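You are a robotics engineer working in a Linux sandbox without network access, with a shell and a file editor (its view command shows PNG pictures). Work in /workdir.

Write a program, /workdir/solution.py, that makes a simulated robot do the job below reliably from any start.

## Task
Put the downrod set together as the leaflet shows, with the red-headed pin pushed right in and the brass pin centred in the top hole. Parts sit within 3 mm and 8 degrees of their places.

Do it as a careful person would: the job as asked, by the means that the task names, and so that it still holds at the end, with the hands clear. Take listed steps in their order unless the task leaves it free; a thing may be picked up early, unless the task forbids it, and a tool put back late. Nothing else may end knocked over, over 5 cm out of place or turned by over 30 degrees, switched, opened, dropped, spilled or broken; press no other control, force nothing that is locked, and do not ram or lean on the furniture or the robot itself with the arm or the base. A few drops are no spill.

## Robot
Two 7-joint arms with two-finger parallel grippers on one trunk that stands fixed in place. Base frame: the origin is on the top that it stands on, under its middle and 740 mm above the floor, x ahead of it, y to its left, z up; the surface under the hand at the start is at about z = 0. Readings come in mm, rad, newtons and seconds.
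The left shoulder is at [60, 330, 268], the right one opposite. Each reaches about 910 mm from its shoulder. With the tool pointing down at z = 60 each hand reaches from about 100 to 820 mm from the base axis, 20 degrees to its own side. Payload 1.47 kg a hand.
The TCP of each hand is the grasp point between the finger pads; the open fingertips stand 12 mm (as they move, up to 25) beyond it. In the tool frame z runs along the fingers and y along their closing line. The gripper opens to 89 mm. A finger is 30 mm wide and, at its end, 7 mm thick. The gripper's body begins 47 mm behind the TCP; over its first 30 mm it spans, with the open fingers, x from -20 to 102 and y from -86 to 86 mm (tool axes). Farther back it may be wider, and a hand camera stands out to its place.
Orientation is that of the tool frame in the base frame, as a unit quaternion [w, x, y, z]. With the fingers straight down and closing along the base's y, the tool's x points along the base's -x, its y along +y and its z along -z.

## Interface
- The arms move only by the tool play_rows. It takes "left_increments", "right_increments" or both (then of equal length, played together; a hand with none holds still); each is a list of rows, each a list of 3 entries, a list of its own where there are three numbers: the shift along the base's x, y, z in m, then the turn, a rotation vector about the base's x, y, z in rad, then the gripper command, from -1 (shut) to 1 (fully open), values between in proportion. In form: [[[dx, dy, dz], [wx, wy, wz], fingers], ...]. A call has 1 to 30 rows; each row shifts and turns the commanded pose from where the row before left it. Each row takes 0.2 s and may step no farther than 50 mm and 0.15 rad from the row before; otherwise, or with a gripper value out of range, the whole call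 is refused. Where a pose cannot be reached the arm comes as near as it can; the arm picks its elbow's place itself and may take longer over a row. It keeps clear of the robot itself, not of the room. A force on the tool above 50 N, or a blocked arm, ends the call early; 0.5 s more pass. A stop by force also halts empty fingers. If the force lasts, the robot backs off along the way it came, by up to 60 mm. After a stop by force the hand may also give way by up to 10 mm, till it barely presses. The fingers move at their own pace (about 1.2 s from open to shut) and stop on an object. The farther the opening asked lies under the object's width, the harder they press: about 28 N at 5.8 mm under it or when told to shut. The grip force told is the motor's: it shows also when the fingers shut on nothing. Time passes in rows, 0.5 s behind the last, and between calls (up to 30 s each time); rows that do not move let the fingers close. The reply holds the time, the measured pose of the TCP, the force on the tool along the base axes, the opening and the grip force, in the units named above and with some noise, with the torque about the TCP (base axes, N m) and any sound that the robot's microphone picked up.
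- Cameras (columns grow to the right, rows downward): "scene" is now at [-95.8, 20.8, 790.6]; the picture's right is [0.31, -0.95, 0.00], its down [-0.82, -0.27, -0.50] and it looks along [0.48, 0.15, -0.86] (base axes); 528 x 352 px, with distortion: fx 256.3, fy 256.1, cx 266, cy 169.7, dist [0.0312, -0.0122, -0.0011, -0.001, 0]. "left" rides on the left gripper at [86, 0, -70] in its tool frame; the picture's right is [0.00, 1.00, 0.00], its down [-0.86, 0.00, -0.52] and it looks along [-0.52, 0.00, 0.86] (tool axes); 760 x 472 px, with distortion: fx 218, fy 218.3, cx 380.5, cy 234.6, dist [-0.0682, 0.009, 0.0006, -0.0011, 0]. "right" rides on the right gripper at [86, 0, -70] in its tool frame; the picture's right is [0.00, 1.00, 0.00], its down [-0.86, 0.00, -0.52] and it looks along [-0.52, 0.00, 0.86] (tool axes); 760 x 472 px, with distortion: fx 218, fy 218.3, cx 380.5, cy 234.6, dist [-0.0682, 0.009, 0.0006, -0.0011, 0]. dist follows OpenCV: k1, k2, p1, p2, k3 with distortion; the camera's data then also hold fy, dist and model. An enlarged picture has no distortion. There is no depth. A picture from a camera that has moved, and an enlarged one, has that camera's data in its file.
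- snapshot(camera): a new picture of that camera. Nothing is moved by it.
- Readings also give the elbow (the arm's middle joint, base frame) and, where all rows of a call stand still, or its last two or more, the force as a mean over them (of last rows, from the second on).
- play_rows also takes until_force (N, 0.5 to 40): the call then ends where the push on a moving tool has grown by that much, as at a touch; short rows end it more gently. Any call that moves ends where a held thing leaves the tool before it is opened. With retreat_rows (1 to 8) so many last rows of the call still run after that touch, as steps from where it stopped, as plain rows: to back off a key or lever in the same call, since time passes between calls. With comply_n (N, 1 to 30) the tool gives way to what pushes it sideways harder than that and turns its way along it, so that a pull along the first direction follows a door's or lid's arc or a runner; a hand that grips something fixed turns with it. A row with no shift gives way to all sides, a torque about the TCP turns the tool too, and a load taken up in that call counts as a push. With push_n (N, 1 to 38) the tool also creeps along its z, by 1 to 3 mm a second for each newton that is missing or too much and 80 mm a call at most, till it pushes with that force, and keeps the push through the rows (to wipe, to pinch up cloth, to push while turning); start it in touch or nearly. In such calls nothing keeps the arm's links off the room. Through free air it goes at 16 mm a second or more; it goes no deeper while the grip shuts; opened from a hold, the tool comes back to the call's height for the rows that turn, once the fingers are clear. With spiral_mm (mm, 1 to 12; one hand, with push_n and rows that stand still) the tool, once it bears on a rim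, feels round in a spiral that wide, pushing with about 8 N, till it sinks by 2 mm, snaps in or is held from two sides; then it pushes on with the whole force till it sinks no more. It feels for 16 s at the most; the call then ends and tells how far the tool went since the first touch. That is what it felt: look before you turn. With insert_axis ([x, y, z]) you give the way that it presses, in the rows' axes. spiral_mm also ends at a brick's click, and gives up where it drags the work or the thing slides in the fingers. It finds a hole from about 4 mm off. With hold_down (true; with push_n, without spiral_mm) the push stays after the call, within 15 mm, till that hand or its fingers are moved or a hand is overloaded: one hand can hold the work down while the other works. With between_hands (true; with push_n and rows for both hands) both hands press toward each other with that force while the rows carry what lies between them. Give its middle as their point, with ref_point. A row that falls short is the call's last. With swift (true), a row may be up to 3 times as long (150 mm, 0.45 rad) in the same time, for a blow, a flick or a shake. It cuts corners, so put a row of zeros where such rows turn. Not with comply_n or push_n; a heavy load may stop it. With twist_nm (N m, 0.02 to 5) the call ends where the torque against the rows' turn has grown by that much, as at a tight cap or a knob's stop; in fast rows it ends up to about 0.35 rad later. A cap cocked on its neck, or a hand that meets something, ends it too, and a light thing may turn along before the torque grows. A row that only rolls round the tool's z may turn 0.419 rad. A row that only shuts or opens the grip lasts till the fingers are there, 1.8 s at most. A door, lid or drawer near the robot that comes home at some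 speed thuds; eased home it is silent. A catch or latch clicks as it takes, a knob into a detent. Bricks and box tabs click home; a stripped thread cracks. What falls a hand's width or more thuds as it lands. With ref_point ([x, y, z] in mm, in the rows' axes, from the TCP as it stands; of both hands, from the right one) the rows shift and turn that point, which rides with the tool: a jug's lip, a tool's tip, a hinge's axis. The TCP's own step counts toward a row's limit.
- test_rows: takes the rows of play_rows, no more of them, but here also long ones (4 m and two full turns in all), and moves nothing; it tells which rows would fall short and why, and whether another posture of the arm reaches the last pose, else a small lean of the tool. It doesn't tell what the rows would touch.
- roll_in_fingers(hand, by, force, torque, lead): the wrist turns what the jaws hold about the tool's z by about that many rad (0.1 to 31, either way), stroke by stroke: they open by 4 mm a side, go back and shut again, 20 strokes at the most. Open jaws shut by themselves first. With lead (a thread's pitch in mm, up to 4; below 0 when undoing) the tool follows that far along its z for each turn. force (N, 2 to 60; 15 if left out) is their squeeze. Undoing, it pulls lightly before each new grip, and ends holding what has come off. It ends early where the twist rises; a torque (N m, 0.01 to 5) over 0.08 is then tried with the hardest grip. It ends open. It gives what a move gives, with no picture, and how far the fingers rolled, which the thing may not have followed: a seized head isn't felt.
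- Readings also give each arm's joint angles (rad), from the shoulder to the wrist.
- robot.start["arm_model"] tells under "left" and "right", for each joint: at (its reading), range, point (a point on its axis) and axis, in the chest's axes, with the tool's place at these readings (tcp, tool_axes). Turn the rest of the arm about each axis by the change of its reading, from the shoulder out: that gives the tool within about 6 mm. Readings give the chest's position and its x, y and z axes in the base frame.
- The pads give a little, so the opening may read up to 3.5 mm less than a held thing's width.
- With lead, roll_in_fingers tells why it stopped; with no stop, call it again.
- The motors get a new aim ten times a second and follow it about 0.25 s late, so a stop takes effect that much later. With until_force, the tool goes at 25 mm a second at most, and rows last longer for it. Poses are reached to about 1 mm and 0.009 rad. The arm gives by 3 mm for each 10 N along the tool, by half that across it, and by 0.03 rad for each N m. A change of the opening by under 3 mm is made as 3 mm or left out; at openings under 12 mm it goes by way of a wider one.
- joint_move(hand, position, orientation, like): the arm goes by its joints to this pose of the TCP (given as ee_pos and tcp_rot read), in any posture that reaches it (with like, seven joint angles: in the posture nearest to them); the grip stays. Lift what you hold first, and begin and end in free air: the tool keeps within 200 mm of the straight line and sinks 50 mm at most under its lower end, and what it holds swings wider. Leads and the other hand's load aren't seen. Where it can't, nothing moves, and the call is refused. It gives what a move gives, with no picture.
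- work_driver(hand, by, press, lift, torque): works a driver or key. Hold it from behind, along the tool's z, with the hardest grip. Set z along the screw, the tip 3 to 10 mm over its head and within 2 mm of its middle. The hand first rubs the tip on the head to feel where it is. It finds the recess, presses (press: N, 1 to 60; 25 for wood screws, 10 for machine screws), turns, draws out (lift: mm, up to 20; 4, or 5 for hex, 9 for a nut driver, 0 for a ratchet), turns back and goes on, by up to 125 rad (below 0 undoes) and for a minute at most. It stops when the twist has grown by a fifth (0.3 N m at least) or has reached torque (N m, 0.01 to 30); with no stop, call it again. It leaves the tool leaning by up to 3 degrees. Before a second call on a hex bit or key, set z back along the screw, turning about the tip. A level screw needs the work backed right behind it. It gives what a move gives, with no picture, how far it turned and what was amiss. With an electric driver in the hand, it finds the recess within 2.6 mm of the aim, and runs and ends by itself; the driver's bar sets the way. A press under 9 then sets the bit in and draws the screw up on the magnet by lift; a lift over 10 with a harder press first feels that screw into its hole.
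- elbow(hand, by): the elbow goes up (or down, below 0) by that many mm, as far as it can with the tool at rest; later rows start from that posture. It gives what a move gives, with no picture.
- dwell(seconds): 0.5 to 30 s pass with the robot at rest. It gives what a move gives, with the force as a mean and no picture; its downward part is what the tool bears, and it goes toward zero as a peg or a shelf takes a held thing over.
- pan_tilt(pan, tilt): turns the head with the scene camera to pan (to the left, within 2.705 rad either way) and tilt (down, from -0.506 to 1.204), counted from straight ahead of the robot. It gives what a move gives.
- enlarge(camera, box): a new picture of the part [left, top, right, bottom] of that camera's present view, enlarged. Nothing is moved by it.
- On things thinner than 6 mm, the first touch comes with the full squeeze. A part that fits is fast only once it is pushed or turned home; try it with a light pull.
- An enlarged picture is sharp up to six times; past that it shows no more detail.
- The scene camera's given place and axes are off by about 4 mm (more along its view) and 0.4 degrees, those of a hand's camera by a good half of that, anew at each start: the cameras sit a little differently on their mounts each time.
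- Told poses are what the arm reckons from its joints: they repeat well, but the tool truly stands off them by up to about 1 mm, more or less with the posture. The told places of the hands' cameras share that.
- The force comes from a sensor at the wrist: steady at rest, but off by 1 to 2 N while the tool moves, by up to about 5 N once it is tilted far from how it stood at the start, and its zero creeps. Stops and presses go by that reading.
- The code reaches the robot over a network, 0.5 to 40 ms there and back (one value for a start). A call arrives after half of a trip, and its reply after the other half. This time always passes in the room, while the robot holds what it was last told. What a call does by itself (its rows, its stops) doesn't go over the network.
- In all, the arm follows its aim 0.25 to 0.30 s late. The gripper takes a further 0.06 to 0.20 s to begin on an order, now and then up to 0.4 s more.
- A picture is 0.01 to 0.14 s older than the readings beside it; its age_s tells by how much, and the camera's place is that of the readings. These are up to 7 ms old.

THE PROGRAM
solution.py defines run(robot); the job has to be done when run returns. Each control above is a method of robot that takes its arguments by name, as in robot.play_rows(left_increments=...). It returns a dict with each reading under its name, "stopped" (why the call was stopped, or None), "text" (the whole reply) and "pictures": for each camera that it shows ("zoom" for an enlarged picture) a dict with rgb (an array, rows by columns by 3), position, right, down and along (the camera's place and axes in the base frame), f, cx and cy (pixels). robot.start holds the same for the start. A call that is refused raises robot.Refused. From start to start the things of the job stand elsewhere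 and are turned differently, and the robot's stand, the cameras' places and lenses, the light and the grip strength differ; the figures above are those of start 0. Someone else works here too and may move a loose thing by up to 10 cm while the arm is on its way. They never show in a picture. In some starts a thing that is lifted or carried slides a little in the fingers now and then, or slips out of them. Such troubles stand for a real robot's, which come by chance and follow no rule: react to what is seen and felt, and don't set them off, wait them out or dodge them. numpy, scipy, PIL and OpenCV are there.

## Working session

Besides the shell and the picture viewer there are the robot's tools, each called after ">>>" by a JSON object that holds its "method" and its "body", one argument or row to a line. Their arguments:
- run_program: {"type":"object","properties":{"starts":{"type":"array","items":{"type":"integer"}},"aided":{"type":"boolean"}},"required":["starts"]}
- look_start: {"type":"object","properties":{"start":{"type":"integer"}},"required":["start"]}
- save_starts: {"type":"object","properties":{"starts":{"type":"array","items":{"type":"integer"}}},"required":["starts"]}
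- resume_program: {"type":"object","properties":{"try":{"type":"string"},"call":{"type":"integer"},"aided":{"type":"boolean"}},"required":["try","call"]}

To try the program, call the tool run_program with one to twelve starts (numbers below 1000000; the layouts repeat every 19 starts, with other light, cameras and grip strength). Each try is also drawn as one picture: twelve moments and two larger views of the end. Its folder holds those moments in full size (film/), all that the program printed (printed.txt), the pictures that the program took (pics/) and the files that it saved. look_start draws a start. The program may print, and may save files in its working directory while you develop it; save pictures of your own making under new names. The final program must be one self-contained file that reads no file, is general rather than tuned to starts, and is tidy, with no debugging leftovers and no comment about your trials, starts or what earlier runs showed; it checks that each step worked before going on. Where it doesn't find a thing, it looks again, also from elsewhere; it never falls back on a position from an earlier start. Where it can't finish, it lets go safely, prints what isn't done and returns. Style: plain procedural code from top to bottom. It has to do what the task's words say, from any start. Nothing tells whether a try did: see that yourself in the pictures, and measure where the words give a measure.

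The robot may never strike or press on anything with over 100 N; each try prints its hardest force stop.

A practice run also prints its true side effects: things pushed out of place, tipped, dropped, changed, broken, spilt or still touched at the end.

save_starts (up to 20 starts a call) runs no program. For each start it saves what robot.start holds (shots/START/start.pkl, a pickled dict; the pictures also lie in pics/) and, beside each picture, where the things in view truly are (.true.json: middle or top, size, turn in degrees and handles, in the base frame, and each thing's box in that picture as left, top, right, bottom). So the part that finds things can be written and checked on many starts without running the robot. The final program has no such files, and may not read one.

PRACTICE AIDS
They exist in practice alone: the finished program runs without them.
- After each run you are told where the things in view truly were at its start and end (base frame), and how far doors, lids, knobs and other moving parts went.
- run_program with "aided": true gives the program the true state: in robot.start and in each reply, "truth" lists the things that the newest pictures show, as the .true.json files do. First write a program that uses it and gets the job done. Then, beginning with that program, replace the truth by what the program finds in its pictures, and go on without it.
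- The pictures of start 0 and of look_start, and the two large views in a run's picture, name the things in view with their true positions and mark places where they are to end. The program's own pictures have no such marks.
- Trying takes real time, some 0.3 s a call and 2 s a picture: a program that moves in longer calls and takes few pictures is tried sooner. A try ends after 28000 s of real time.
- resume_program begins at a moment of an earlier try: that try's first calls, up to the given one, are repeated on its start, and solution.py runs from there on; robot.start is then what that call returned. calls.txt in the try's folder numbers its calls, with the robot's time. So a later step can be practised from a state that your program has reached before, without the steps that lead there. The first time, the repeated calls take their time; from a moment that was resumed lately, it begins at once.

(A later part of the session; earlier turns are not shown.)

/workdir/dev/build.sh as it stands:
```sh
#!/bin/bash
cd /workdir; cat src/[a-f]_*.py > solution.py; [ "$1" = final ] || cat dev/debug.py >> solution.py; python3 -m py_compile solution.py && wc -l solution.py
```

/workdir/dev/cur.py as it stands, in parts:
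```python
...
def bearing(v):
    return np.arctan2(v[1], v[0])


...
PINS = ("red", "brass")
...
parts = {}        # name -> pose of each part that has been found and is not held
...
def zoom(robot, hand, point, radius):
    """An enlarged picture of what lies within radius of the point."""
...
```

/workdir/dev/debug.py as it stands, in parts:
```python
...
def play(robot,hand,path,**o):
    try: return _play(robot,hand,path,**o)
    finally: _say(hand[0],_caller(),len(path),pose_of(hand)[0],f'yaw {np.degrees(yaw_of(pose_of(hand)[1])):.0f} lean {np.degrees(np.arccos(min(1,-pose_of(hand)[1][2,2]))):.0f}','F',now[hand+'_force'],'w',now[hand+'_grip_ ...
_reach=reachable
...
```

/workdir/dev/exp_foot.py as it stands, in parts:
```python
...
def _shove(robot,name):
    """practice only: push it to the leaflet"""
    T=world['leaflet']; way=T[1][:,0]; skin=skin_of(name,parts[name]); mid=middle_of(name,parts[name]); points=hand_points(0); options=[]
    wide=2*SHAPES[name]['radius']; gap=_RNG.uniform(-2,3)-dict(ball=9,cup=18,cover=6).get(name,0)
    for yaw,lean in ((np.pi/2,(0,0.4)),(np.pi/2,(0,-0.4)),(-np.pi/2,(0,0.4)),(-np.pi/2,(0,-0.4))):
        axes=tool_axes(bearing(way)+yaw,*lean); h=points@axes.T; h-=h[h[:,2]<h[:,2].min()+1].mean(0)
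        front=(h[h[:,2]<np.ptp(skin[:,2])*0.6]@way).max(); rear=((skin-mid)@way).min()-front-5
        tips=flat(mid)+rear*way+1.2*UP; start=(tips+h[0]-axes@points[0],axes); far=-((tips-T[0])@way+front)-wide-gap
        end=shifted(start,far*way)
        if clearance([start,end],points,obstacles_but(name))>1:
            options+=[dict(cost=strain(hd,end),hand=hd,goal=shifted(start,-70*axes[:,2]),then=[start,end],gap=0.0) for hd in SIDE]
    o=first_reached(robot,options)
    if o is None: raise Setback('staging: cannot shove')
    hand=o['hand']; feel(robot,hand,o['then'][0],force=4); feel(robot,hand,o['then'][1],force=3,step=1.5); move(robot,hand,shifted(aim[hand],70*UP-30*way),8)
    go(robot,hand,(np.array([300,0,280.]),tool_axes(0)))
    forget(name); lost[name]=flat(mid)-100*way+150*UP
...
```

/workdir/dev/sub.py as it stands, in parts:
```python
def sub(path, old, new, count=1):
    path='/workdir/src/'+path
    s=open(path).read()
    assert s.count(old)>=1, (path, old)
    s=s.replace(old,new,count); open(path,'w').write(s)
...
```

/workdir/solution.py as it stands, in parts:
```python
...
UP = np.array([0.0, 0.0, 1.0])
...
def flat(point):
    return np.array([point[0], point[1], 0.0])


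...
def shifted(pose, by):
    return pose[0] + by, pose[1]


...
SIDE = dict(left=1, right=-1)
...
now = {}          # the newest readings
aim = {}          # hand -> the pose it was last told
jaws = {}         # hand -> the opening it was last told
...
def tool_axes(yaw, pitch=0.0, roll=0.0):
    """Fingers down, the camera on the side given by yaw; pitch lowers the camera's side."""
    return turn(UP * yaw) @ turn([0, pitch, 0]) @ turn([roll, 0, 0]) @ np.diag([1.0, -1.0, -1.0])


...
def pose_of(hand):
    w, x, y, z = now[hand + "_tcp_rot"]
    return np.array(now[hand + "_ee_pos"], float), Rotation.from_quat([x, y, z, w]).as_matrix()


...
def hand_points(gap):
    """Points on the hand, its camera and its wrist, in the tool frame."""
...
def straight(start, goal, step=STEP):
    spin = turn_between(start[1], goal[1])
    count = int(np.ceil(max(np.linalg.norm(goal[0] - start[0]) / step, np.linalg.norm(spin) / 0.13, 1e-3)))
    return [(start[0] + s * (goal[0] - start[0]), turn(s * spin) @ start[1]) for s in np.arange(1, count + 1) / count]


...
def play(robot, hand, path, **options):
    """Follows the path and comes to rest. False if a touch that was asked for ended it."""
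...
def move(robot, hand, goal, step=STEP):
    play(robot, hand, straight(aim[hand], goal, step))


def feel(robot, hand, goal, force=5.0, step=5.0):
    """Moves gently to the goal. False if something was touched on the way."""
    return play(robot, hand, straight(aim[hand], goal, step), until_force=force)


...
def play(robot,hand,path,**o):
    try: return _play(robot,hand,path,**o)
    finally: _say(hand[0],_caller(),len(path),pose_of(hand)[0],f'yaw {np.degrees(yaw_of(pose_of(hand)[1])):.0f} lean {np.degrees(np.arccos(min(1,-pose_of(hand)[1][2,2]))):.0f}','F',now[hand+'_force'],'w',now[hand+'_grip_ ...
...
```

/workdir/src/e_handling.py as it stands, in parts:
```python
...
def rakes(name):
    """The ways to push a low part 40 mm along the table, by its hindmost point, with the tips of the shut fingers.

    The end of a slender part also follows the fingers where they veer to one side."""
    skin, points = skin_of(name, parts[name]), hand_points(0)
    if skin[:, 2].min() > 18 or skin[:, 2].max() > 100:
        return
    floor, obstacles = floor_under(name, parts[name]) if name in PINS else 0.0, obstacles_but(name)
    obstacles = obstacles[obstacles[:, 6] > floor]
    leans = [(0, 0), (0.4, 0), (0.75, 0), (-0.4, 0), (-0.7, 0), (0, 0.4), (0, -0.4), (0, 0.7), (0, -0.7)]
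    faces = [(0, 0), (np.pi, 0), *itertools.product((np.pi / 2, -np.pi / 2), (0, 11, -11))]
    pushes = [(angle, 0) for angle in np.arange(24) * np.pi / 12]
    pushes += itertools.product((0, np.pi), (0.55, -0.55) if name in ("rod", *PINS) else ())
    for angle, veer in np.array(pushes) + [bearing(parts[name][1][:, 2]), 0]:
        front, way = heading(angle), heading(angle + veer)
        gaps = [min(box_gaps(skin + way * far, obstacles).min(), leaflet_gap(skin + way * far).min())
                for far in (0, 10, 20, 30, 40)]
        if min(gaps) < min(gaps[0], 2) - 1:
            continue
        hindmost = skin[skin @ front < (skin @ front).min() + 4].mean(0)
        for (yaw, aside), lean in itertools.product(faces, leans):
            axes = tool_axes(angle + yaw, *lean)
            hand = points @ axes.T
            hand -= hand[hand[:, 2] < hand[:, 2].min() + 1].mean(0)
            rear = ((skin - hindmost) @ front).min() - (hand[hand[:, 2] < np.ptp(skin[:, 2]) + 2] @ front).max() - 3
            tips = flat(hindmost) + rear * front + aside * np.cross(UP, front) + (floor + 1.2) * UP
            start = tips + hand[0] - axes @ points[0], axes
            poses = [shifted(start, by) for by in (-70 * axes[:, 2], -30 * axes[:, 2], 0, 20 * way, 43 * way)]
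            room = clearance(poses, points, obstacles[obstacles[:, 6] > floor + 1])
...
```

```bash
cd /workdir && PYTHONPATH=dev:$PYTHONPATH python3 - <<'E'
from sub import *
sub('e_handling.py','''    The end of a slender part also follows the fingers where they veer to one side."""''','''    The rod's end also follows an edge of the fingers that bears on it halfway up and veers to one side."""''')
sub('e_handling.py','''    pushes = [(angle, 0) for angle in np.arange(24) * np.pi / 12]
    pushes += itertools.product((0, np.pi), (0.55, -0.55) if name in ("rod", *PINS) else ())
    for angle, veer in np.array(pushes) + [bearing(parts[name][1][:, 2]), 0]:
        front, way''','''    pushes = [(angle, 0, list(itertools.product(faces, leans))) for angle in np.arange(24) * np.pi / 12]
    for angle, side in itertools.product((0, np.pi), (1, -1) if name == "rod" else ()):
        stances = [((yaw, 9 * side), (pitch, pitch * side)) for yaw, pitch in ((0, -0.3), (np.pi, 0.3))]
        pushes.append((angle, 0.65 * side, stances))
    for angle, veer, stances in pushes:
        angle += bearing(parts[name][1][:, 2])
        front, way''')
sub('e_handling.py','''for (yaw, aside), lean in itertools.product(faces, leans):''','''for (yaw, aside), lean in stances:''')
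E
cat src/[a-f]_*.py > dev/cur.py; python3 dev/t_foot.py dev/cur.py 0 rod;  sed -i "s/feel(robot,hand,o\['then'\]\[1\],force=3,step=1.5)/feel(robot,hand,o['then'][1],force=6,step=3)/" dev/exp_foot.py; sed -i "s/(now\['stopped'\] or '')\[:90\]/(now['stopped'] or '')[:150]/" dev/debug.py; dev/build.sh && cat dev/exp_foot.py >> solution.py
```

```text
rod along r75[0.0 3.1 0 (0, 0.4)] r37[0.7 3.1 9 (0.3, 0.3)] r37[-0.7 3.1 -9 (0.3, -0.3)] r37[-0.7 3.1 -9 (0.3, -0.3)] G r37[0.7 0.0 9 (-0.3, -0.3)] r37[0.7 3.1 9 (0.3, 0.3)] r37[0.7 3.1 9 (0.3, 0.3)] r37[0.7 3.1 9 (0.3, 0.3)] r37[-0.7 0.0 -9 (-0.3, 0.3)] r37[-0.7 0.0 -9 (-0.3, 0.3)] r37[0.7 3.1 9 (0.3, 0.3)] r37[0.7 3.1 9 (0.3, 0.3)] r37[-0.7 0.0 -9 (-0.3, 0.3)] r37[0.7 3.1 9 (0.3, 0.3)] r37[0.7 3.1 9 (0.3, 0.3)] r75[0.0 3.1 0 (0, 0.7)] r37[0.7 3.1 9 (0.3, 0.3)] r37[0.7 3.1 9 (0.3, 0.3)]
rod side G G r35[-0.7 0.0 -9 (-0.3, 0.3)] G G G G G G G G G r71[0.0 3.1 0 (0, -0.4)] G G G G G G
2266 solution.py
```

>>> {"method": "run_program", "body": {
  "starts": [7,2,9,18]
}}

```text
start 7: the program ran to its end; ended at 355 s after 191 calls; force stops 0; side effects: none; picture: runs/080_start7/film.png
truly, at the start (base frame, mm): motor coupling middle [212.0, 96.0, 18.0], turned -106.0 degrees; short downrod middle [370.0, 255.0, 73.0], turned -60.0 degrees; red-headed pin middle [260.0, -115.0, 8.0], turned 177.0 degrees; coupling cover middle [351.0, 104.0, 23.0], turned -83.0 degrees; trim ring middle [161.0, 262.0, 6.0], turned 128.0 degrees; ceiling cup middle [377.0, -161.0, 23.0], turned -60.0 degrees; hanger ball middle [174.0, -109.0, 15.0], turned 143.0 degrees; brass pin middle [389.0, 13.0, 3.0], turned -37.0 degrees; downrod leaflet middle [596.0, -3.0, 133.0], turned -94.0 degrees
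truly, at the end (base frame, mm): motor coupling middle [190.0, 80.0, 18.0], turned -90.0 degrees; short downrod middle [321.0, -21.0, 73.0], turned -50.0 degrees; red-headed pin middle [260.0, -115.0, 8.0], turned 177.0 degrees; coupling cover middle [351.0, 104.0, 23.0], turned -83.0 degrees; trim ring middle [161.0, 262.0, 6.0], turned 128.0 degrees; ceiling cup middle [377.0, -161.0, 23.0], turned -60.0 degrees; hanger ball middle [174.0, -109.0, 15.0], turned 143.0 degrees; brass pin middle [389.0, 13.0, 3.0], turned -37.0 degrees
staging setback staging: cannot shove
rod take rod@[-54. 154.]/-0 True 29s
rod take rod@[-48. 151.]/-0 True 28s
The downrod set is together.

start 2: the program ran to its end; ended at 1005 s after 513 calls; force stops 0; side effects: none; picture: runs/080_start2/film.png
truly, at the start (base frame, mm): motor coupling middle [119.0, 84.0, 18.0], turned 83.0 degrees; short downrod middle [370.0, 455.0, 73.0], turned -60.0 degrees; red-headed pin middle [322.0, 177.0, 5.0], turned 22.0 degrees; coupling cover middle [418.0, 196.0, 23.0], turned -84.0 degrees; trim ring middle [359.0, 362.0, 6.0], turned -142.0 degrees; ceiling cup middle [356.0, -32.0, 23.0], turned 43.0 degrees; hanger ball middle [246.0, 332.0, 15.0], turned -148.0 degrees; brass pin middle [263.0, 257.0, 3.0], turned 166.0 degrees; downrod leaflet middle [616.0, 171.0, 133.0], turned -88.0 degrees
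truly, at the end (base frame, mm): motor coupling middle [219.0, -149.0, 18.0], turned 105.0 degrees; short downrod middle [141.0, 98.0, 73.0], turned -74.0 degrees; red-headed pin middle [322.0, 177.0, 5.0], turned 22.0 degrees; coupling cover middle [410.0, 110.0, 23.0], turned -99.0 degrees; trim ring middle [359.0, 362.0, 6.0], turned -142.0 degrees; ceiling cup middle [356.0, -32.0, 23.0], turned 43.0 degrees; hanger ball middle [246.0, 332.0, 15.0], turned -148.0 degrees; brass pin middle [263.0, 257.0, 3.0], turned 166.0 degrees
rod rake@[-10. 132.]/-0 rake@[-13. 120.]/-3 rake@[-15. 106.]/-5 rake@[-15.  96.]/-5 rake@[-17.  83.]/7 rake@[-20.  69.]/-8 take cover@[-106.   29.]/0 [could not get to the rod] take rod@[-21.  53.]/9 True 322s
rod rake@[-10. 161.]/-0 take rod@[-48. 163.]/-2 True 105s
rod take rod@[-61. 162.]/-0 True 87s
The downrod set is together.

start 9: the program ran to its end; ended at 700 s after 336 calls; force stops 0; side effects: none; picture: runs/080_start9/film.png
truly, at the start (base frame, mm): motor coupling middle [112.0, -138.0, 18.0], turned 145.0 degrees; short downrod middle [370.0, 255.0, 73.0], turned -60.0 degrees; red-headed pin middle [262.0, -124.0, 16.0], turned -90.0 degrees; coupling cover middle [494.0, 356.0, 23.0], turned 30.0 degrees; trim ring middle [218.0, 241.0, 6.0], turned 129.0 degrees; ceiling cup middle [184.0, 63.0, 23.0], turned 36.0 degrees; hanger ball middle [447.0, 3.0, 15.0], turned -70.0 degrees; brass pin middle [305.0, 57.0, 3.0], turned -42.0 degrees; downrod leaflet middle [617.0, 3.0, 133.0], turned -90.0 degrees
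truly, at the end (base frame, mm): motor coupling middle [409.0, 122.0, 18.0], turned 165.0 degrees; short downrod middle [140.0, -117.0, 73.0], turned 175.0 degrees; red-headed pin middle [262.0, -124.0, 16.0], turned -90.0 degrees; coupling cover middle [494.0, 356.0, 23.0], turned 30.0 degrees; trim ring middle [218.0, 241.0, 6.0], turned 129.0 degrees; ceiling cup middle [184.0, 63.0, 23.0], turned 36.0 degrees; hanger ball middle [390.0, -19.0, 15.0], turned 170.0 degrees; brass pin middle [305.0, 57.0, 3.0], turned -42.0 degrees
staging setback the rod slipped out of the fingers
rod rake@[-11. -69.]/1 rake@[-16. -46.]/5 rake@[-19. -27.]/-8 take ball@[-73.   1.]/0 take rod@[-22.  11.]/10 True 198s
rod rake@[ -11. -127.]/1 rake@[ -17. -102.]/6 rake@[-19. -83.]/8 take rod@[-22. -63.]/11 True 159s
The downrod set is together.

start 18: the program ran to its end; ended at 655 s after 323 calls; force stops 0; side effects: none; picture: runs/080_start18/film.png
truly, at the start (base frame, mm): motor coupling middle [323.0, -20.0, 18.0], turned 124.0 degrees; short downrod middle [370.0, 255.0, 73.0], turned -60.0 degrees; red-headed pin middle [158.0, -212.0, 5.0], turned 130.0 degrees; coupling cover middle [145.0, 72.0, 23.0], turned 5.0 degrees; trim ring middle [416.0, 322.0, 6.0], turned -20.0 degrees; ceiling cup middle [370.0, -281.0, 23.0], turned 81.0 degrees; hanger ball middle [252.0, 73.0, 15.0], turned 74.0 degrees; brass pin middle [332.0, -117.0, 6.0], turned -94.0 degrees; downrod leaflet middle [608.0, 120.0, 133.0], turned -98.0 degrees
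truly, at the end (base frame, mm): motor coupling middle [371.0, 17.0, 18.0], turned 120.0 degrees; short downrod middle [260.0, 201.0, 73.0], turned 26.0 degrees; red-headed pin middle [158.0, -212.0, 5.0], turned 130.0 degrees; coupling cover middle [145.0, 72.0, 23.0], turned 5.0 degrees; trim ring middle [416.0, 322.0, 6.0], turned -20.0 degrees; ceiling cup middle [370.0, -281.0, 23.0], turned 81.0 degrees; hanger ball middle [252.0, 73.0, 15.0], turned 74.0 degrees; brass pin middle [332.0, -117.0, 6.0], turned -94.0 degrees
rod take rod@[-70.  18.]/1 True 29s
rod rake@[-11. 112.]/-0 rake@[-15. 132.]/4 rake@[-16. 151.]/-7 rake@[-21. 131.]/1 rake@[-22. 115.]/-4 take rod@[-24. 135.]/2 True 287s
rod take rod@[-34. -55.]/0 True 27s
The downrod set is together.
```

```bash
cd /workdir && for k in 7 18 2; do grep -v "  fit " runs/080_start$k/log.txt | grep -B5 "FETCH IT" | grep -E "feel" | cut -c1-250; done; echo; grep -v "  fit " runs/080_start2/log.txt | awk '/FETCH IT/{n++} n==1' | grep -E "feel<rake|attitude rod measure|SETBACK|take rod" | cut -c1-200 | head -16
```

```text
 232.0 l feel<do_step 14 [417.5 164.5  27.2] yaw -94 lean 23 F [-0.1, 0.6, -0.3] w 0.0 q [ 0.6  0.2 -0.3  2.6 -1.6  0.1  0.3]  
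 233.7 l feel<do_step 19 [429.9 163.3  27.9] yaw -94 lean 23 F [-0.1, 0.6, -0.4] w 0.0 q [ 0.6  0.2 -0.3  2.6 -1.5  0.   0.2] stopped in row 6 (left hand): the force on the tool changed by as much as was asked; the commanded pose now lies on the row'
 296.4 l feel<do_step 14 [420.5 162.7  27.1] yaw -94 lean 23 F [0.2, 0.8, -0.1] w 0.0 q [ 0.5  0.2 -0.2  2.6 -1.6  0.1  0.2]  
 298.2 l feel<do_step 18 [432.9 161.4  27.2] yaw -94 lean 23 F [0.3, 0.7, -0.2] w 0.0 q [ 0.5  0.2 -0.2  2.6 -1.5  0.   0.2] stopped in row 7 (left hand): the force on the tool changed by as much as was asked; the commanded pose now lies on the row's
 186.8 l feel<do_step 14 [395.9 167.5  27.4] yaw -98 lean 23 F [-0.2, -0.3, 0.3] w 0.0 q [-1.5 -0.3  1.9  2.8 -0.6 -0.2 -0.6]  
 189.1 l feel<do_step 29 [416.  164.3  27. ] yaw -98 lean 23 F [-0.2, -0.1, -0.3] w 0.0 q [-1.7 -0.3  2.1  2.8 -0.7 -0.2 -0.6] stopped in row 9 (left hand): the force on the tool changed by as much as was asked; the commanded pose now lies on the row
 252.8 l feel<do_step 15 [438.  258.4  27.6] yaw -98 lean 23 F [-0.2, -0.3, 0.1] w 0.0 q [ 0.8  0.2 -0.7  2.8 -0.5 -0.3 -1.1]  
 257.6 l feel<do_step 19 [491.1 250.1  27.5] yaw -98 lean 23 F [-0.2, -0.3, 0.0] w 0.0 q [ 0.4  0.2 -0.3  2.6 -0.7 -0.2 -1. ]  
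 580.2 l feel<do_step 15 [420.9  91.5  28.2] yaw -98 lean 23 F [-0.3, -0.7, 0.3] w 0.0 q [ 0.9  0.2 -0.4  2.5 -1.2  0.1  0. ]  
 582.3 l feel<do_step 17 [438.   89.   28.6] yaw -98 lean 23 F [-0.2, -0.6, 0.2] w 0.0 q [ 0.8  0.3 -0.3  2.5 -1.2  0.1 -0.1] stopped in row 8 (left hand): the force on the tool changed by as much as was asked; the commanded pose now lies on the row'
 370.4 l feel<do_step 14 [470.  303.5  27.6] yaw -88 lean 23 F [0.5, -0.4, 0.4] w 0.0 q [ 0.6  0.2 -0.7  2.7 -0.8 -0.2 -0.7]  
 372.5 l feel<do_step 6 [487.5 304.2  27.6] yaw -88 lean 23 F [0.2, -0.5, 0.5] w 0.0 q [ 0.5  0.3 -0.5  2.6 -0.8 -0.2 -0.7]  
 727.4 l feel<do_step 15 [421.  332.1  26.9] yaw -89 lean 23 F [0.4, -0.6, -0.2] w 0.0 q [-0.3  0.1  0.4  2.9  0.2 -0.3 -1.7]  
 732.5 l feel<do_step 21 [482.  334.2  26.9] yaw -89 lean 23 F [0.4, -0.3, -0.1] w 0.0 q [-0.1  0.2  0.2  2.7  0.4 -0.2 -1.9]  
 877.8 l feel<do_step 15 [426.  332.1  28.1] yaw -89 lean 23 F [0.2, -0.4, -0.1] w 0.0 q [-0.5  0.1  0.6  2.9  0.4 -0.3 -1.9]  
 879.1 l feel<do_step 20 [432.6 332.2  27.8] yaw -89 lean 23 F [0.2, -0.6, -0.3] w 0.0 q [-0.5  0.1  0.6  2.9  0.4 -0.3 -1.9] stopped in row 4 (left hand): the force on the tool changed by as much as was asked; the commanded pose now lies on the row'

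 395.8   attitude rod measure<close_in # [41] 0.67 mid [511.51 302.81  10.42] axis [-0.02  1.    0.  ]
 401.6   attitude rod measure<close_in # [41, 42] 0.68 mid [512.91 302.79  10.92] axis [-0.02  1.    0.01]
 405.1   attitude rod measure<close_in # [41, 42, 43] 0.67 mid [512.82 302.56  10.61] axis [-0.02  1.    0.01]
 415.9 l feel<rake 15 [499.5 400.   29.3] yaw 94 lean 24 F [0.3, 0.0, 0.1] w 0.0 q [-0.3  0.2  0.1  2.4  1.   0.4  0.5]  
 419.8 l feel<rake 15 [473.7 365.5  29.8] yaw 94 lean 24 F [0.3, 0.0, 0.1] w 0.0 q [-0.2  0.2  0.1  2.6  1.2  0.3  0.4]  
 433.5   attitude rod measure<close_in # [46] 0.61 mid [510.68 290.19  11.24] axis [-0.05  1.    0.  ]
 444.7   attitude rod measure<close_in # [46, 47] 0.66 mid [510.46 290.26  10.48] axis [-0.05  1.    0.  ]
 448.6   attitude rod measure<close_in # [46, 47, 48] 0.67 mid [510.95 290.23  10.32] axis [-0.05  1.    0.  ]
 458.4 l feel<rake 15 [494.8 386.4  30.1] yaw 95 lean 24 F [0.6, 0.2, -0.3] w 0.0 q [-0.4  0.2  0.2  2.5  1.   0.3  0.5]  
 462.4 l feel<rake 15 [470.9 350.6  29.9] yaw 95 lean 24 F [0.3, 0.0, -0.2] w 0.0 q [-0.4  0.2  0.3  2.6  1.2  0.3  0.5]  
 476.6   attitude rod measure<close_in # [51] 0.75 mid [508.97 276.93  10.62] axis [-0.08  1.    0.  ]
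 482.9   attitude rod measure<close_in # [51, 52] 0.73 mid [508.93 276.57  10.39] axis [-0.08  1.    0.  ]
 492.5 l feel<rake 14 [490.2 372.4  30.1] yaw 97 lean 24 F [0.7, -0.4, 0.1] w 0.0 q [-0.5  0.2  0.4  2.5  1.   0.3  0.6]  
 496.4 l feel<rake 15 [466.4 336.7  30. ] yaw 97 lean 24 F [0.3, -0.4, -0.2] w 0.0 q [-0.5  0.2  0.5  2.6  1.2  0.2  0.5]  
 511.5   attitude rod measure<close_in # [55] 0.73 mid [506.99 263.85  10.47] axis [ 0.11 -0.99  0.  ]
 518.2   attitude rod measure<close_in # [55, 56] 0.72 mid [507.01 263.62  10.28] axis [-0.11  0.99  0.  ]
```

```bash
cd /workdir && awk '$0 ~ /40[0-9]\.[0-9]|41[0-9]\.[0-9]/' runs/080_start2/calls.txt | head -20; head -3 runs/080_start2/calls.txt; grep -E "cal " runs/080_start2/log.txt; ls dev/exp_*.py; cat dev/exp_resume.py 2>/dev/null | head -40
```

```text
202 401.6 s play_rows
203 401.6 s enlarge
204 403.8 s test_rows
205 405.1 s play_rows
206 405.2 s enlarge
207 410.2 s test_rows
208 412.0 s play_rows
209 415.9 s play_rows
210 419.8 s play_rows
1 2.4 s play_rows
2 4.1 s play_rows
3 6.4 s play_rows
  87.8   cal left [ 0.03 -1.04 -2.97 -0.57 -0.41 -0.31] [ 219.48 -148.35   -0.05] 104.69257478798923
 121.3   cal right [ 2.47 -0.03 -1.39  0.78  2.09  0.7 ] [ 219.28 -148.83   -0.02] 104.9015989394156
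dev/exp_dome.py
dev/exp_drop.py
dev/exp_foot.py
dev/exp_inside.py
dev/exp_inside2.py
dev/exp_lean.py
dev/exp_rear.py
dev/exp_tumble.py
dev/exp_two.py
dev/exp_upset.py
```

```bash
cd /workdir && cat > dev/exp_push.py <<'E'

def run(robot):
    now.update(robot.start); hand='left'
    for h in SIDE: aim[h],jaws[h]=pose_of(h),0.0
    def show(tag):
        r=robot.enlarge(camera=hand,box=[290,200,470,312]); t=[t for t in r['truth']['things'] if 'short' in t['name']] if isinstance(r['truth'],dict) else [t for t in r['truth'] if 'short' in t['name']]
        print(tag,pose_of(hand)[0],[(x['centre'],x['yaw'],x['tilt']) for x in t],now[hand+'_force'])
    show('start'); d=np.array([-25.8,-34.5,0])/8
    for k in range(6):
        feel(robot,hand,shifted(aim[hand],d),force=6,step=3); show(k)
E
dev/build.sh final && cat dev/exp_push.py >> solution.py
```

```text
2180 solution.py
```

>>> {"method": "resume_program", "body": {
  "try": "080_start2",
  "call": 209,
  "aided": true
}}

```text
start 2: the program ran to its end; ended at 424 s after 13 calls; force stops 0; side effects: none; picture: runs/081_start2/film.png
truly, at the start (base frame, mm): motor coupling middle [119.0, 84.0, 18.0], turned 83.0 degrees; short downrod middle [370.0, 455.0, 73.0], turned -60.0 degrees; red-headed pin middle [322.0, 177.0, 5.0], turned 22.0 degrees; coupling cover middle [418.0, 196.0, 23.0], turned -84.0 degrees; trim ring middle [359.0, 362.0, 6.0], turned -142.0 degrees; ceiling cup middle [356.0, -32.0, 23.0], turned 43.0 degrees; hanger ball middle [246.0, 332.0, 15.0], turned -148.0 degrees; brass pin middle [263.0, 257.0, 3.0], turned 166.0 degrees; downrod leaflet middle [616.0, 171.0, 133.0], turned -88.0 degrees
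truly, at the end (base frame, mm): motor coupling middle [219.0, -149.0, 18.0], turned 105.0 degrees; short downrod middle [511.0, 289.0, 10.0], turned 3.0 degrees; red-headed pin middle [322.0, 177.0, 5.0], turned 22.0 degrees; coupling cover middle [418.0, 196.0, 23.0], turned -84.0 degrees; trim ring middle [359.0, 362.0, 6.0], turned -142.0 degrees; ceiling cup middle [356.0, -32.0, 23.0], turned 43.0 degrees; hanger ball middle [246.0, 332.0, 15.0], turned -148.0 degrees; brass pin middle [263.0, 257.0, 3.0], turned 166.0 degrees; downrod leaflet middle [621.0, 170.0, 133.0], turned -89.0 degrees
start [499.2 400.   29.2] [([513.0, 302.0, 10.0], 1.0, 90)] [0.3, 0.0, 0.1]
0 [496.2 395.2  29.5] [([513.0, 302.0, 10.0], 1.0, 90)] [0.6, 0.0, -0.3]
1 [493.3 390.8  29.3] [([513.0, 298.0, 10.0], 2.0, 90)] [0.6, -0.2, 0.1]
2 [490.  386.9  29.5] [([512.0, 294.0, 10.0], 2.0, 90)] [0.4, 0.5, 0.0]
3 [486.6 382.4  29.2] [([512.0, 290.0, 10.0], 3.0, 90)] [0.7, -0.4, -0.1]
4 [484. 378.  29.] [([511.0, 289.0, 10.0], 3.0, 90)] [0.4, 0.1, -0.1]
5 [480.4 373.7  30. ] [([511.0, 289.0, 10.0], 3.0, 90)] [0.4, -0.2, 0.2]
```

```bash
cd /workdir && python3 - <<'E'
import glob,numpy as np
from PIL import Image
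fs=sorted(glob.glob('runs/081_start2/pics/*zoom.png'))[-7:]
I=[np.array(Image.open(f).convert('RGB')) for f in fs]
Image.fromarray(np.vstack([np.hstack([I[0],I[2]]),np.hstack([I[3],I[4]])])).save('pics/push.png')
E
```

```text
(no output)
```

View /workdir/pics/push.png

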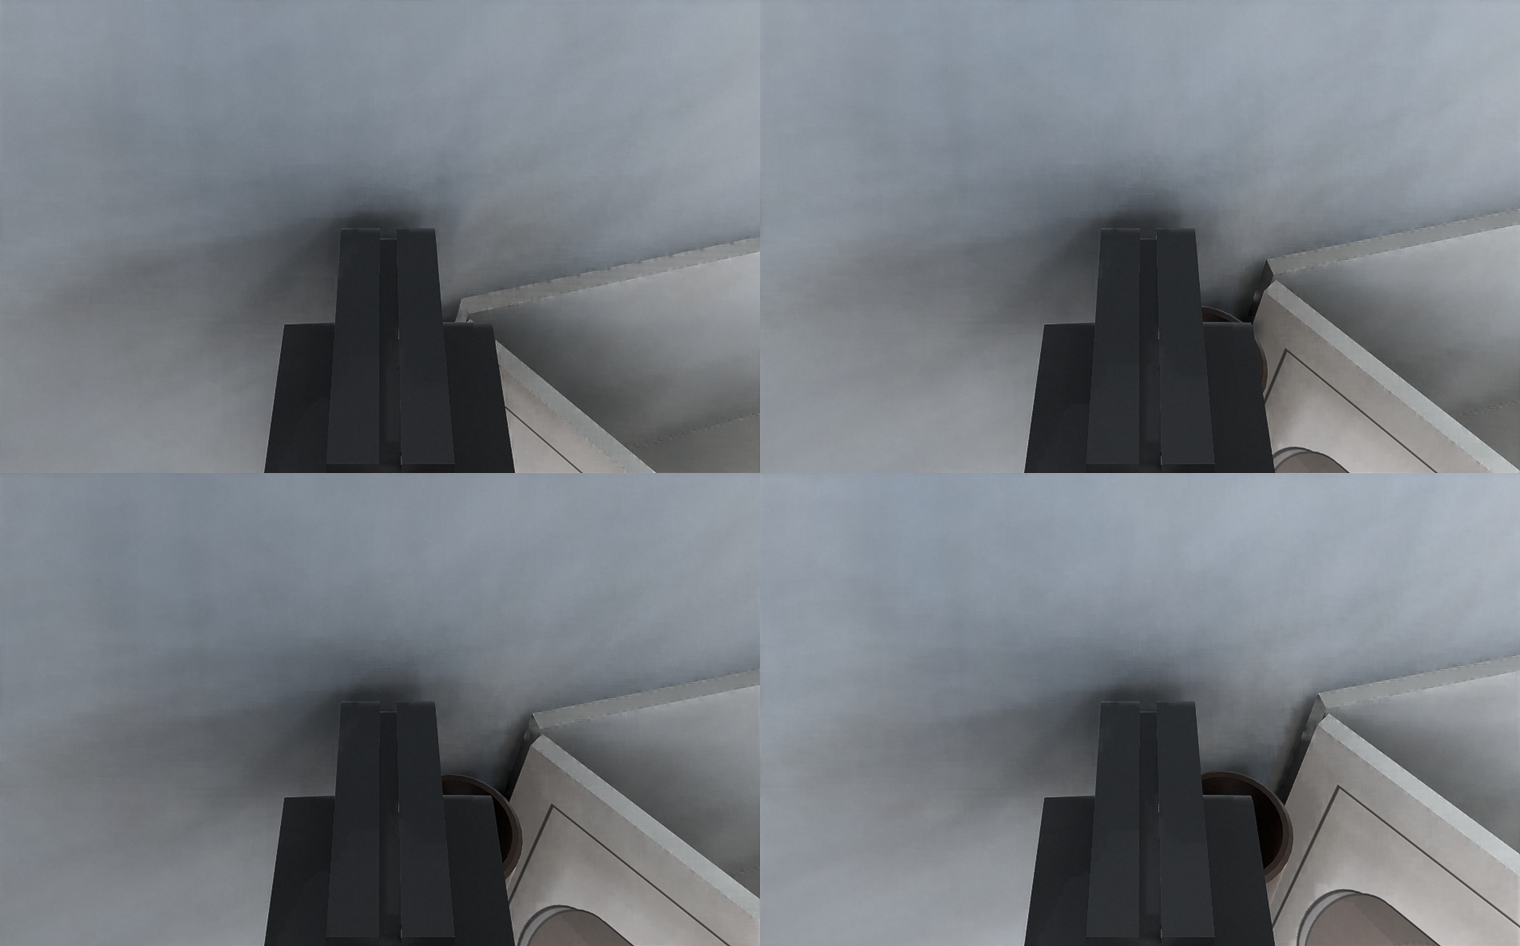

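```bash
cd /workdir && cat > dev/exp_push.py <<'E'

def run(robot):
    now.update(robot.start); hand='left'
    for h in SIDE: aim[h],jaws[h]=pose_of(h),0.0
    def show(tag):
        st=(now['stopped'] or '')[:60]; r=robot.enlarge(camera=hand,box=[200,150,560,374]); t=[t for t in r['truth']['things'] if 'short' in t['name']] if isinstance(r['truth'],dict) else [t for t in r['truth'] if 'short' in t['name']]
        print(tag,pose_of(hand)[0],[(x['centre'],x['yaw'],x['tilt']) for x in t],now[hand+'_force'],st); return np.array(t[0]['centre'])
    c=show('start'); move(robot,hand,shifted(aim[hand],np.array([-15,0,50.])))
    way=np.array([-1.,0,0])
    for mode in ('plain','push','plain'):
        axes=tool_axes(np.pi/2,0,-0.2); h=hand_points(0)@axes.T; low=h[h[:,2]<h[:,2].min()+0.1].mean(0)
        start=(flat(c)+19.5*UP-low,axes)
        move(robot,hand,shifted(start,-40*axes[:,2])); feel(robot,hand,start,force=4); show('down')
        if mode=='plain': feel(robot,hand,shifted(aim[hand],28*way-3.3*UP),force=6,step=3)
        else: play(robot,hand,straight(aim[hand],shifted(aim[hand],28*way-2.8*UP),3),push_n=4)
        show(mode); move(robot,hand,shifted(aim[hand],-40*axes[:,2])); c=show('up')
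E
dev/build.sh final && cat dev/exp_push.py >> solution.py
```

```text
2180 solution.py
```

>>> {"method": "resume_program", "body": {
  "try": "080_start2",
  "call": 209,
  "aided": true
}}

```text
start 2: the program ran to its end; ended at 442 s after 23 calls; force stops 0; side effects: none; picture: runs/082_start2/film.png
truly, at the start (base frame, mm): motor coupling middle [119.0, 84.0, 18.0], turned 83.0 degrees; short downrod middle [370.0, 455.0, 73.0], turned -60.0 degrees; red-headed pin middle [322.0, 177.0, 5.0], turned 22.0 degrees; coupling cover middle [418.0, 196.0, 23.0], turned -84.0 degrees; trim ring middle [359.0, 362.0, 6.0], turned -142.0 degrees; ceiling cup middle [356.0, -32.0, 23.0], turned 43.0 degrees; hanger ball middle [246.0, 332.0, 15.0], turned -148.0 degrees; brass pin middle [263.0, 257.0, 3.0], turned 166.0 degrees; downrod leaflet middle [616.0, 171.0, 133.0], turned -88.0 degrees
truly, at the end (base frame, mm): motor coupling middle [219.0, -149.0, 18.0], turned 105.0 degrees; short downrod middle [510.0, 302.0, 10.0], turned -179.0 degrees; red-headed pin middle [322.0, 177.0, 5.0], turned 22.0 degrees; coupling cover middle [418.0, 196.0, 23.0], turned -84.0 degrees; trim ring middle [359.0, 362.0, 6.0], turned -142.0 degrees; ceiling cup middle [356.0, -32.0, 23.0], turned 43.0 degrees; hanger ball middle [246.0, 332.0, 15.0], turned -148.0 degrees; brass pin middle [263.0, 257.0, 3.0], turned 166.0 degrees; downrod leaflet middle [621.0, 170.0, 133.0], turned -89.0 degrees
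start [499.2 400.   29.2] [([513.0, 302.0, 10.0], 1.0, 90)] [0.3, 0.0, 0.1] 
down [515.  301.5  45.8] [([513.0, 302.0, 10.0], 1.0, 90)] [0.4, -0.5, 0.3] 
plain [487.  302.3  42.7] [([513.0, 302.0, 10.0], 1.0, 90)] [0.5, -0.6, -0.1] 
up [478.4 302.3  81.6] [([513.0, 302.0, 10.0], 1.0, 90)] [0.4, 0.1, -0.2] 
down [515.1 302.3  45.6] [([513.0, 302.0, 10.0], 1.0, 90)] [0.7, -0.6, -0.1] 
push [488.7 301.5  42.8] [([501.0, 302.0, 10.0], -179.0, 90)] [0.4, -0.1, 4.7] 
up [479.3 301.5  78.7] [([510.0, 302.0, 11.0], -179.0, 90)] [0.6, -0.6, 0.1] 
down [511.9 302.1  44.4] [([510.0, 302.0, 10.0], -179.0, 90)] [0.6, -0.8, 0.3] 
plain [483.9 302.2  41.9] [([510.0, 302.0, 10.0], -179.0, 90)] [0.7, -0.3, 0.1] 
up [475.7 302.3  80.7] [([510.0, 302.0, 10.0], -179.0, 90)] [0.6, -0.3, 0.0]
```

```bash
cd /workdir && ls && wc -l src/*.py && grep -n "dbg" src/*.py && grep -n "^def " src/e_handling.py
```

```text
__pycache__
dev
keep
pics
runs
shots
solution.py
src
src_bak_025
src_bak_029
src_bak_031
src_bak_034
src_bak_037
src_bak_040
src_bak_049
src_bak_052
src_bak_068
src_bak_070
src_bak_078
src_flip
src_v1
start0
    94 src/a_head.py
   145 src/b_parts.py
   432 src/c_vision.py
   485 src/d_robot.py
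   569 src/e_handling.py
   455 src/f_steps.py
  2180 total
src/e_handling.py:542:                yield dict(goal=poses[0], then=poses[2:], gap=0.0, dbg=(veer, yaw, aside, lean),
2:def scan(robot, hand):
54:def reluctance(hand, hands=SIDE):
60:def hands_for(point):
65:def search(robot, names):
89:def sighting(robot, hand, name, margin):
96:def near_rest(point):
100:def belly(name, pose):
106:def floor_under(name, pose):
115:def settled(name, pose):
127:def measure(name, views):
155:def standing_grasps(name, origin, axes):
169:def pin_grasps(name, origin, axes):
200:def tipped_cup_grasps(name, origin, axes):
214:def fallen_grasps(name, origin, axes):
229:def grasps(name):
252:def first_reached(robot, options):
271:def approach(robot, name, hands, aside):
282:def close_in(robot, name, hands):
310:def pick(robot, name, hands=SIDE):
325:def take(robot, hand, name, grasp):
360:def fit_load(robot, hand, view=None):
387:def measure_load(robot, hand, view=None):
392:def tool_for(seat, axes, origin, direction):
398:def let_go(robot, hand, by=12.0):
404:def free_spots(name, near):
430:def righting(hand):
437:def resting(hand, spot, yaw, limit):
448:def drawn_back(pose):
452:def put_down(robot, hand, rating=None):
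494:def make_room(robot, name, poses, points):
509:def rakes(name):
546:def rake(robot, name):
561:def fetch(robot, name, hands=SIDE):
```

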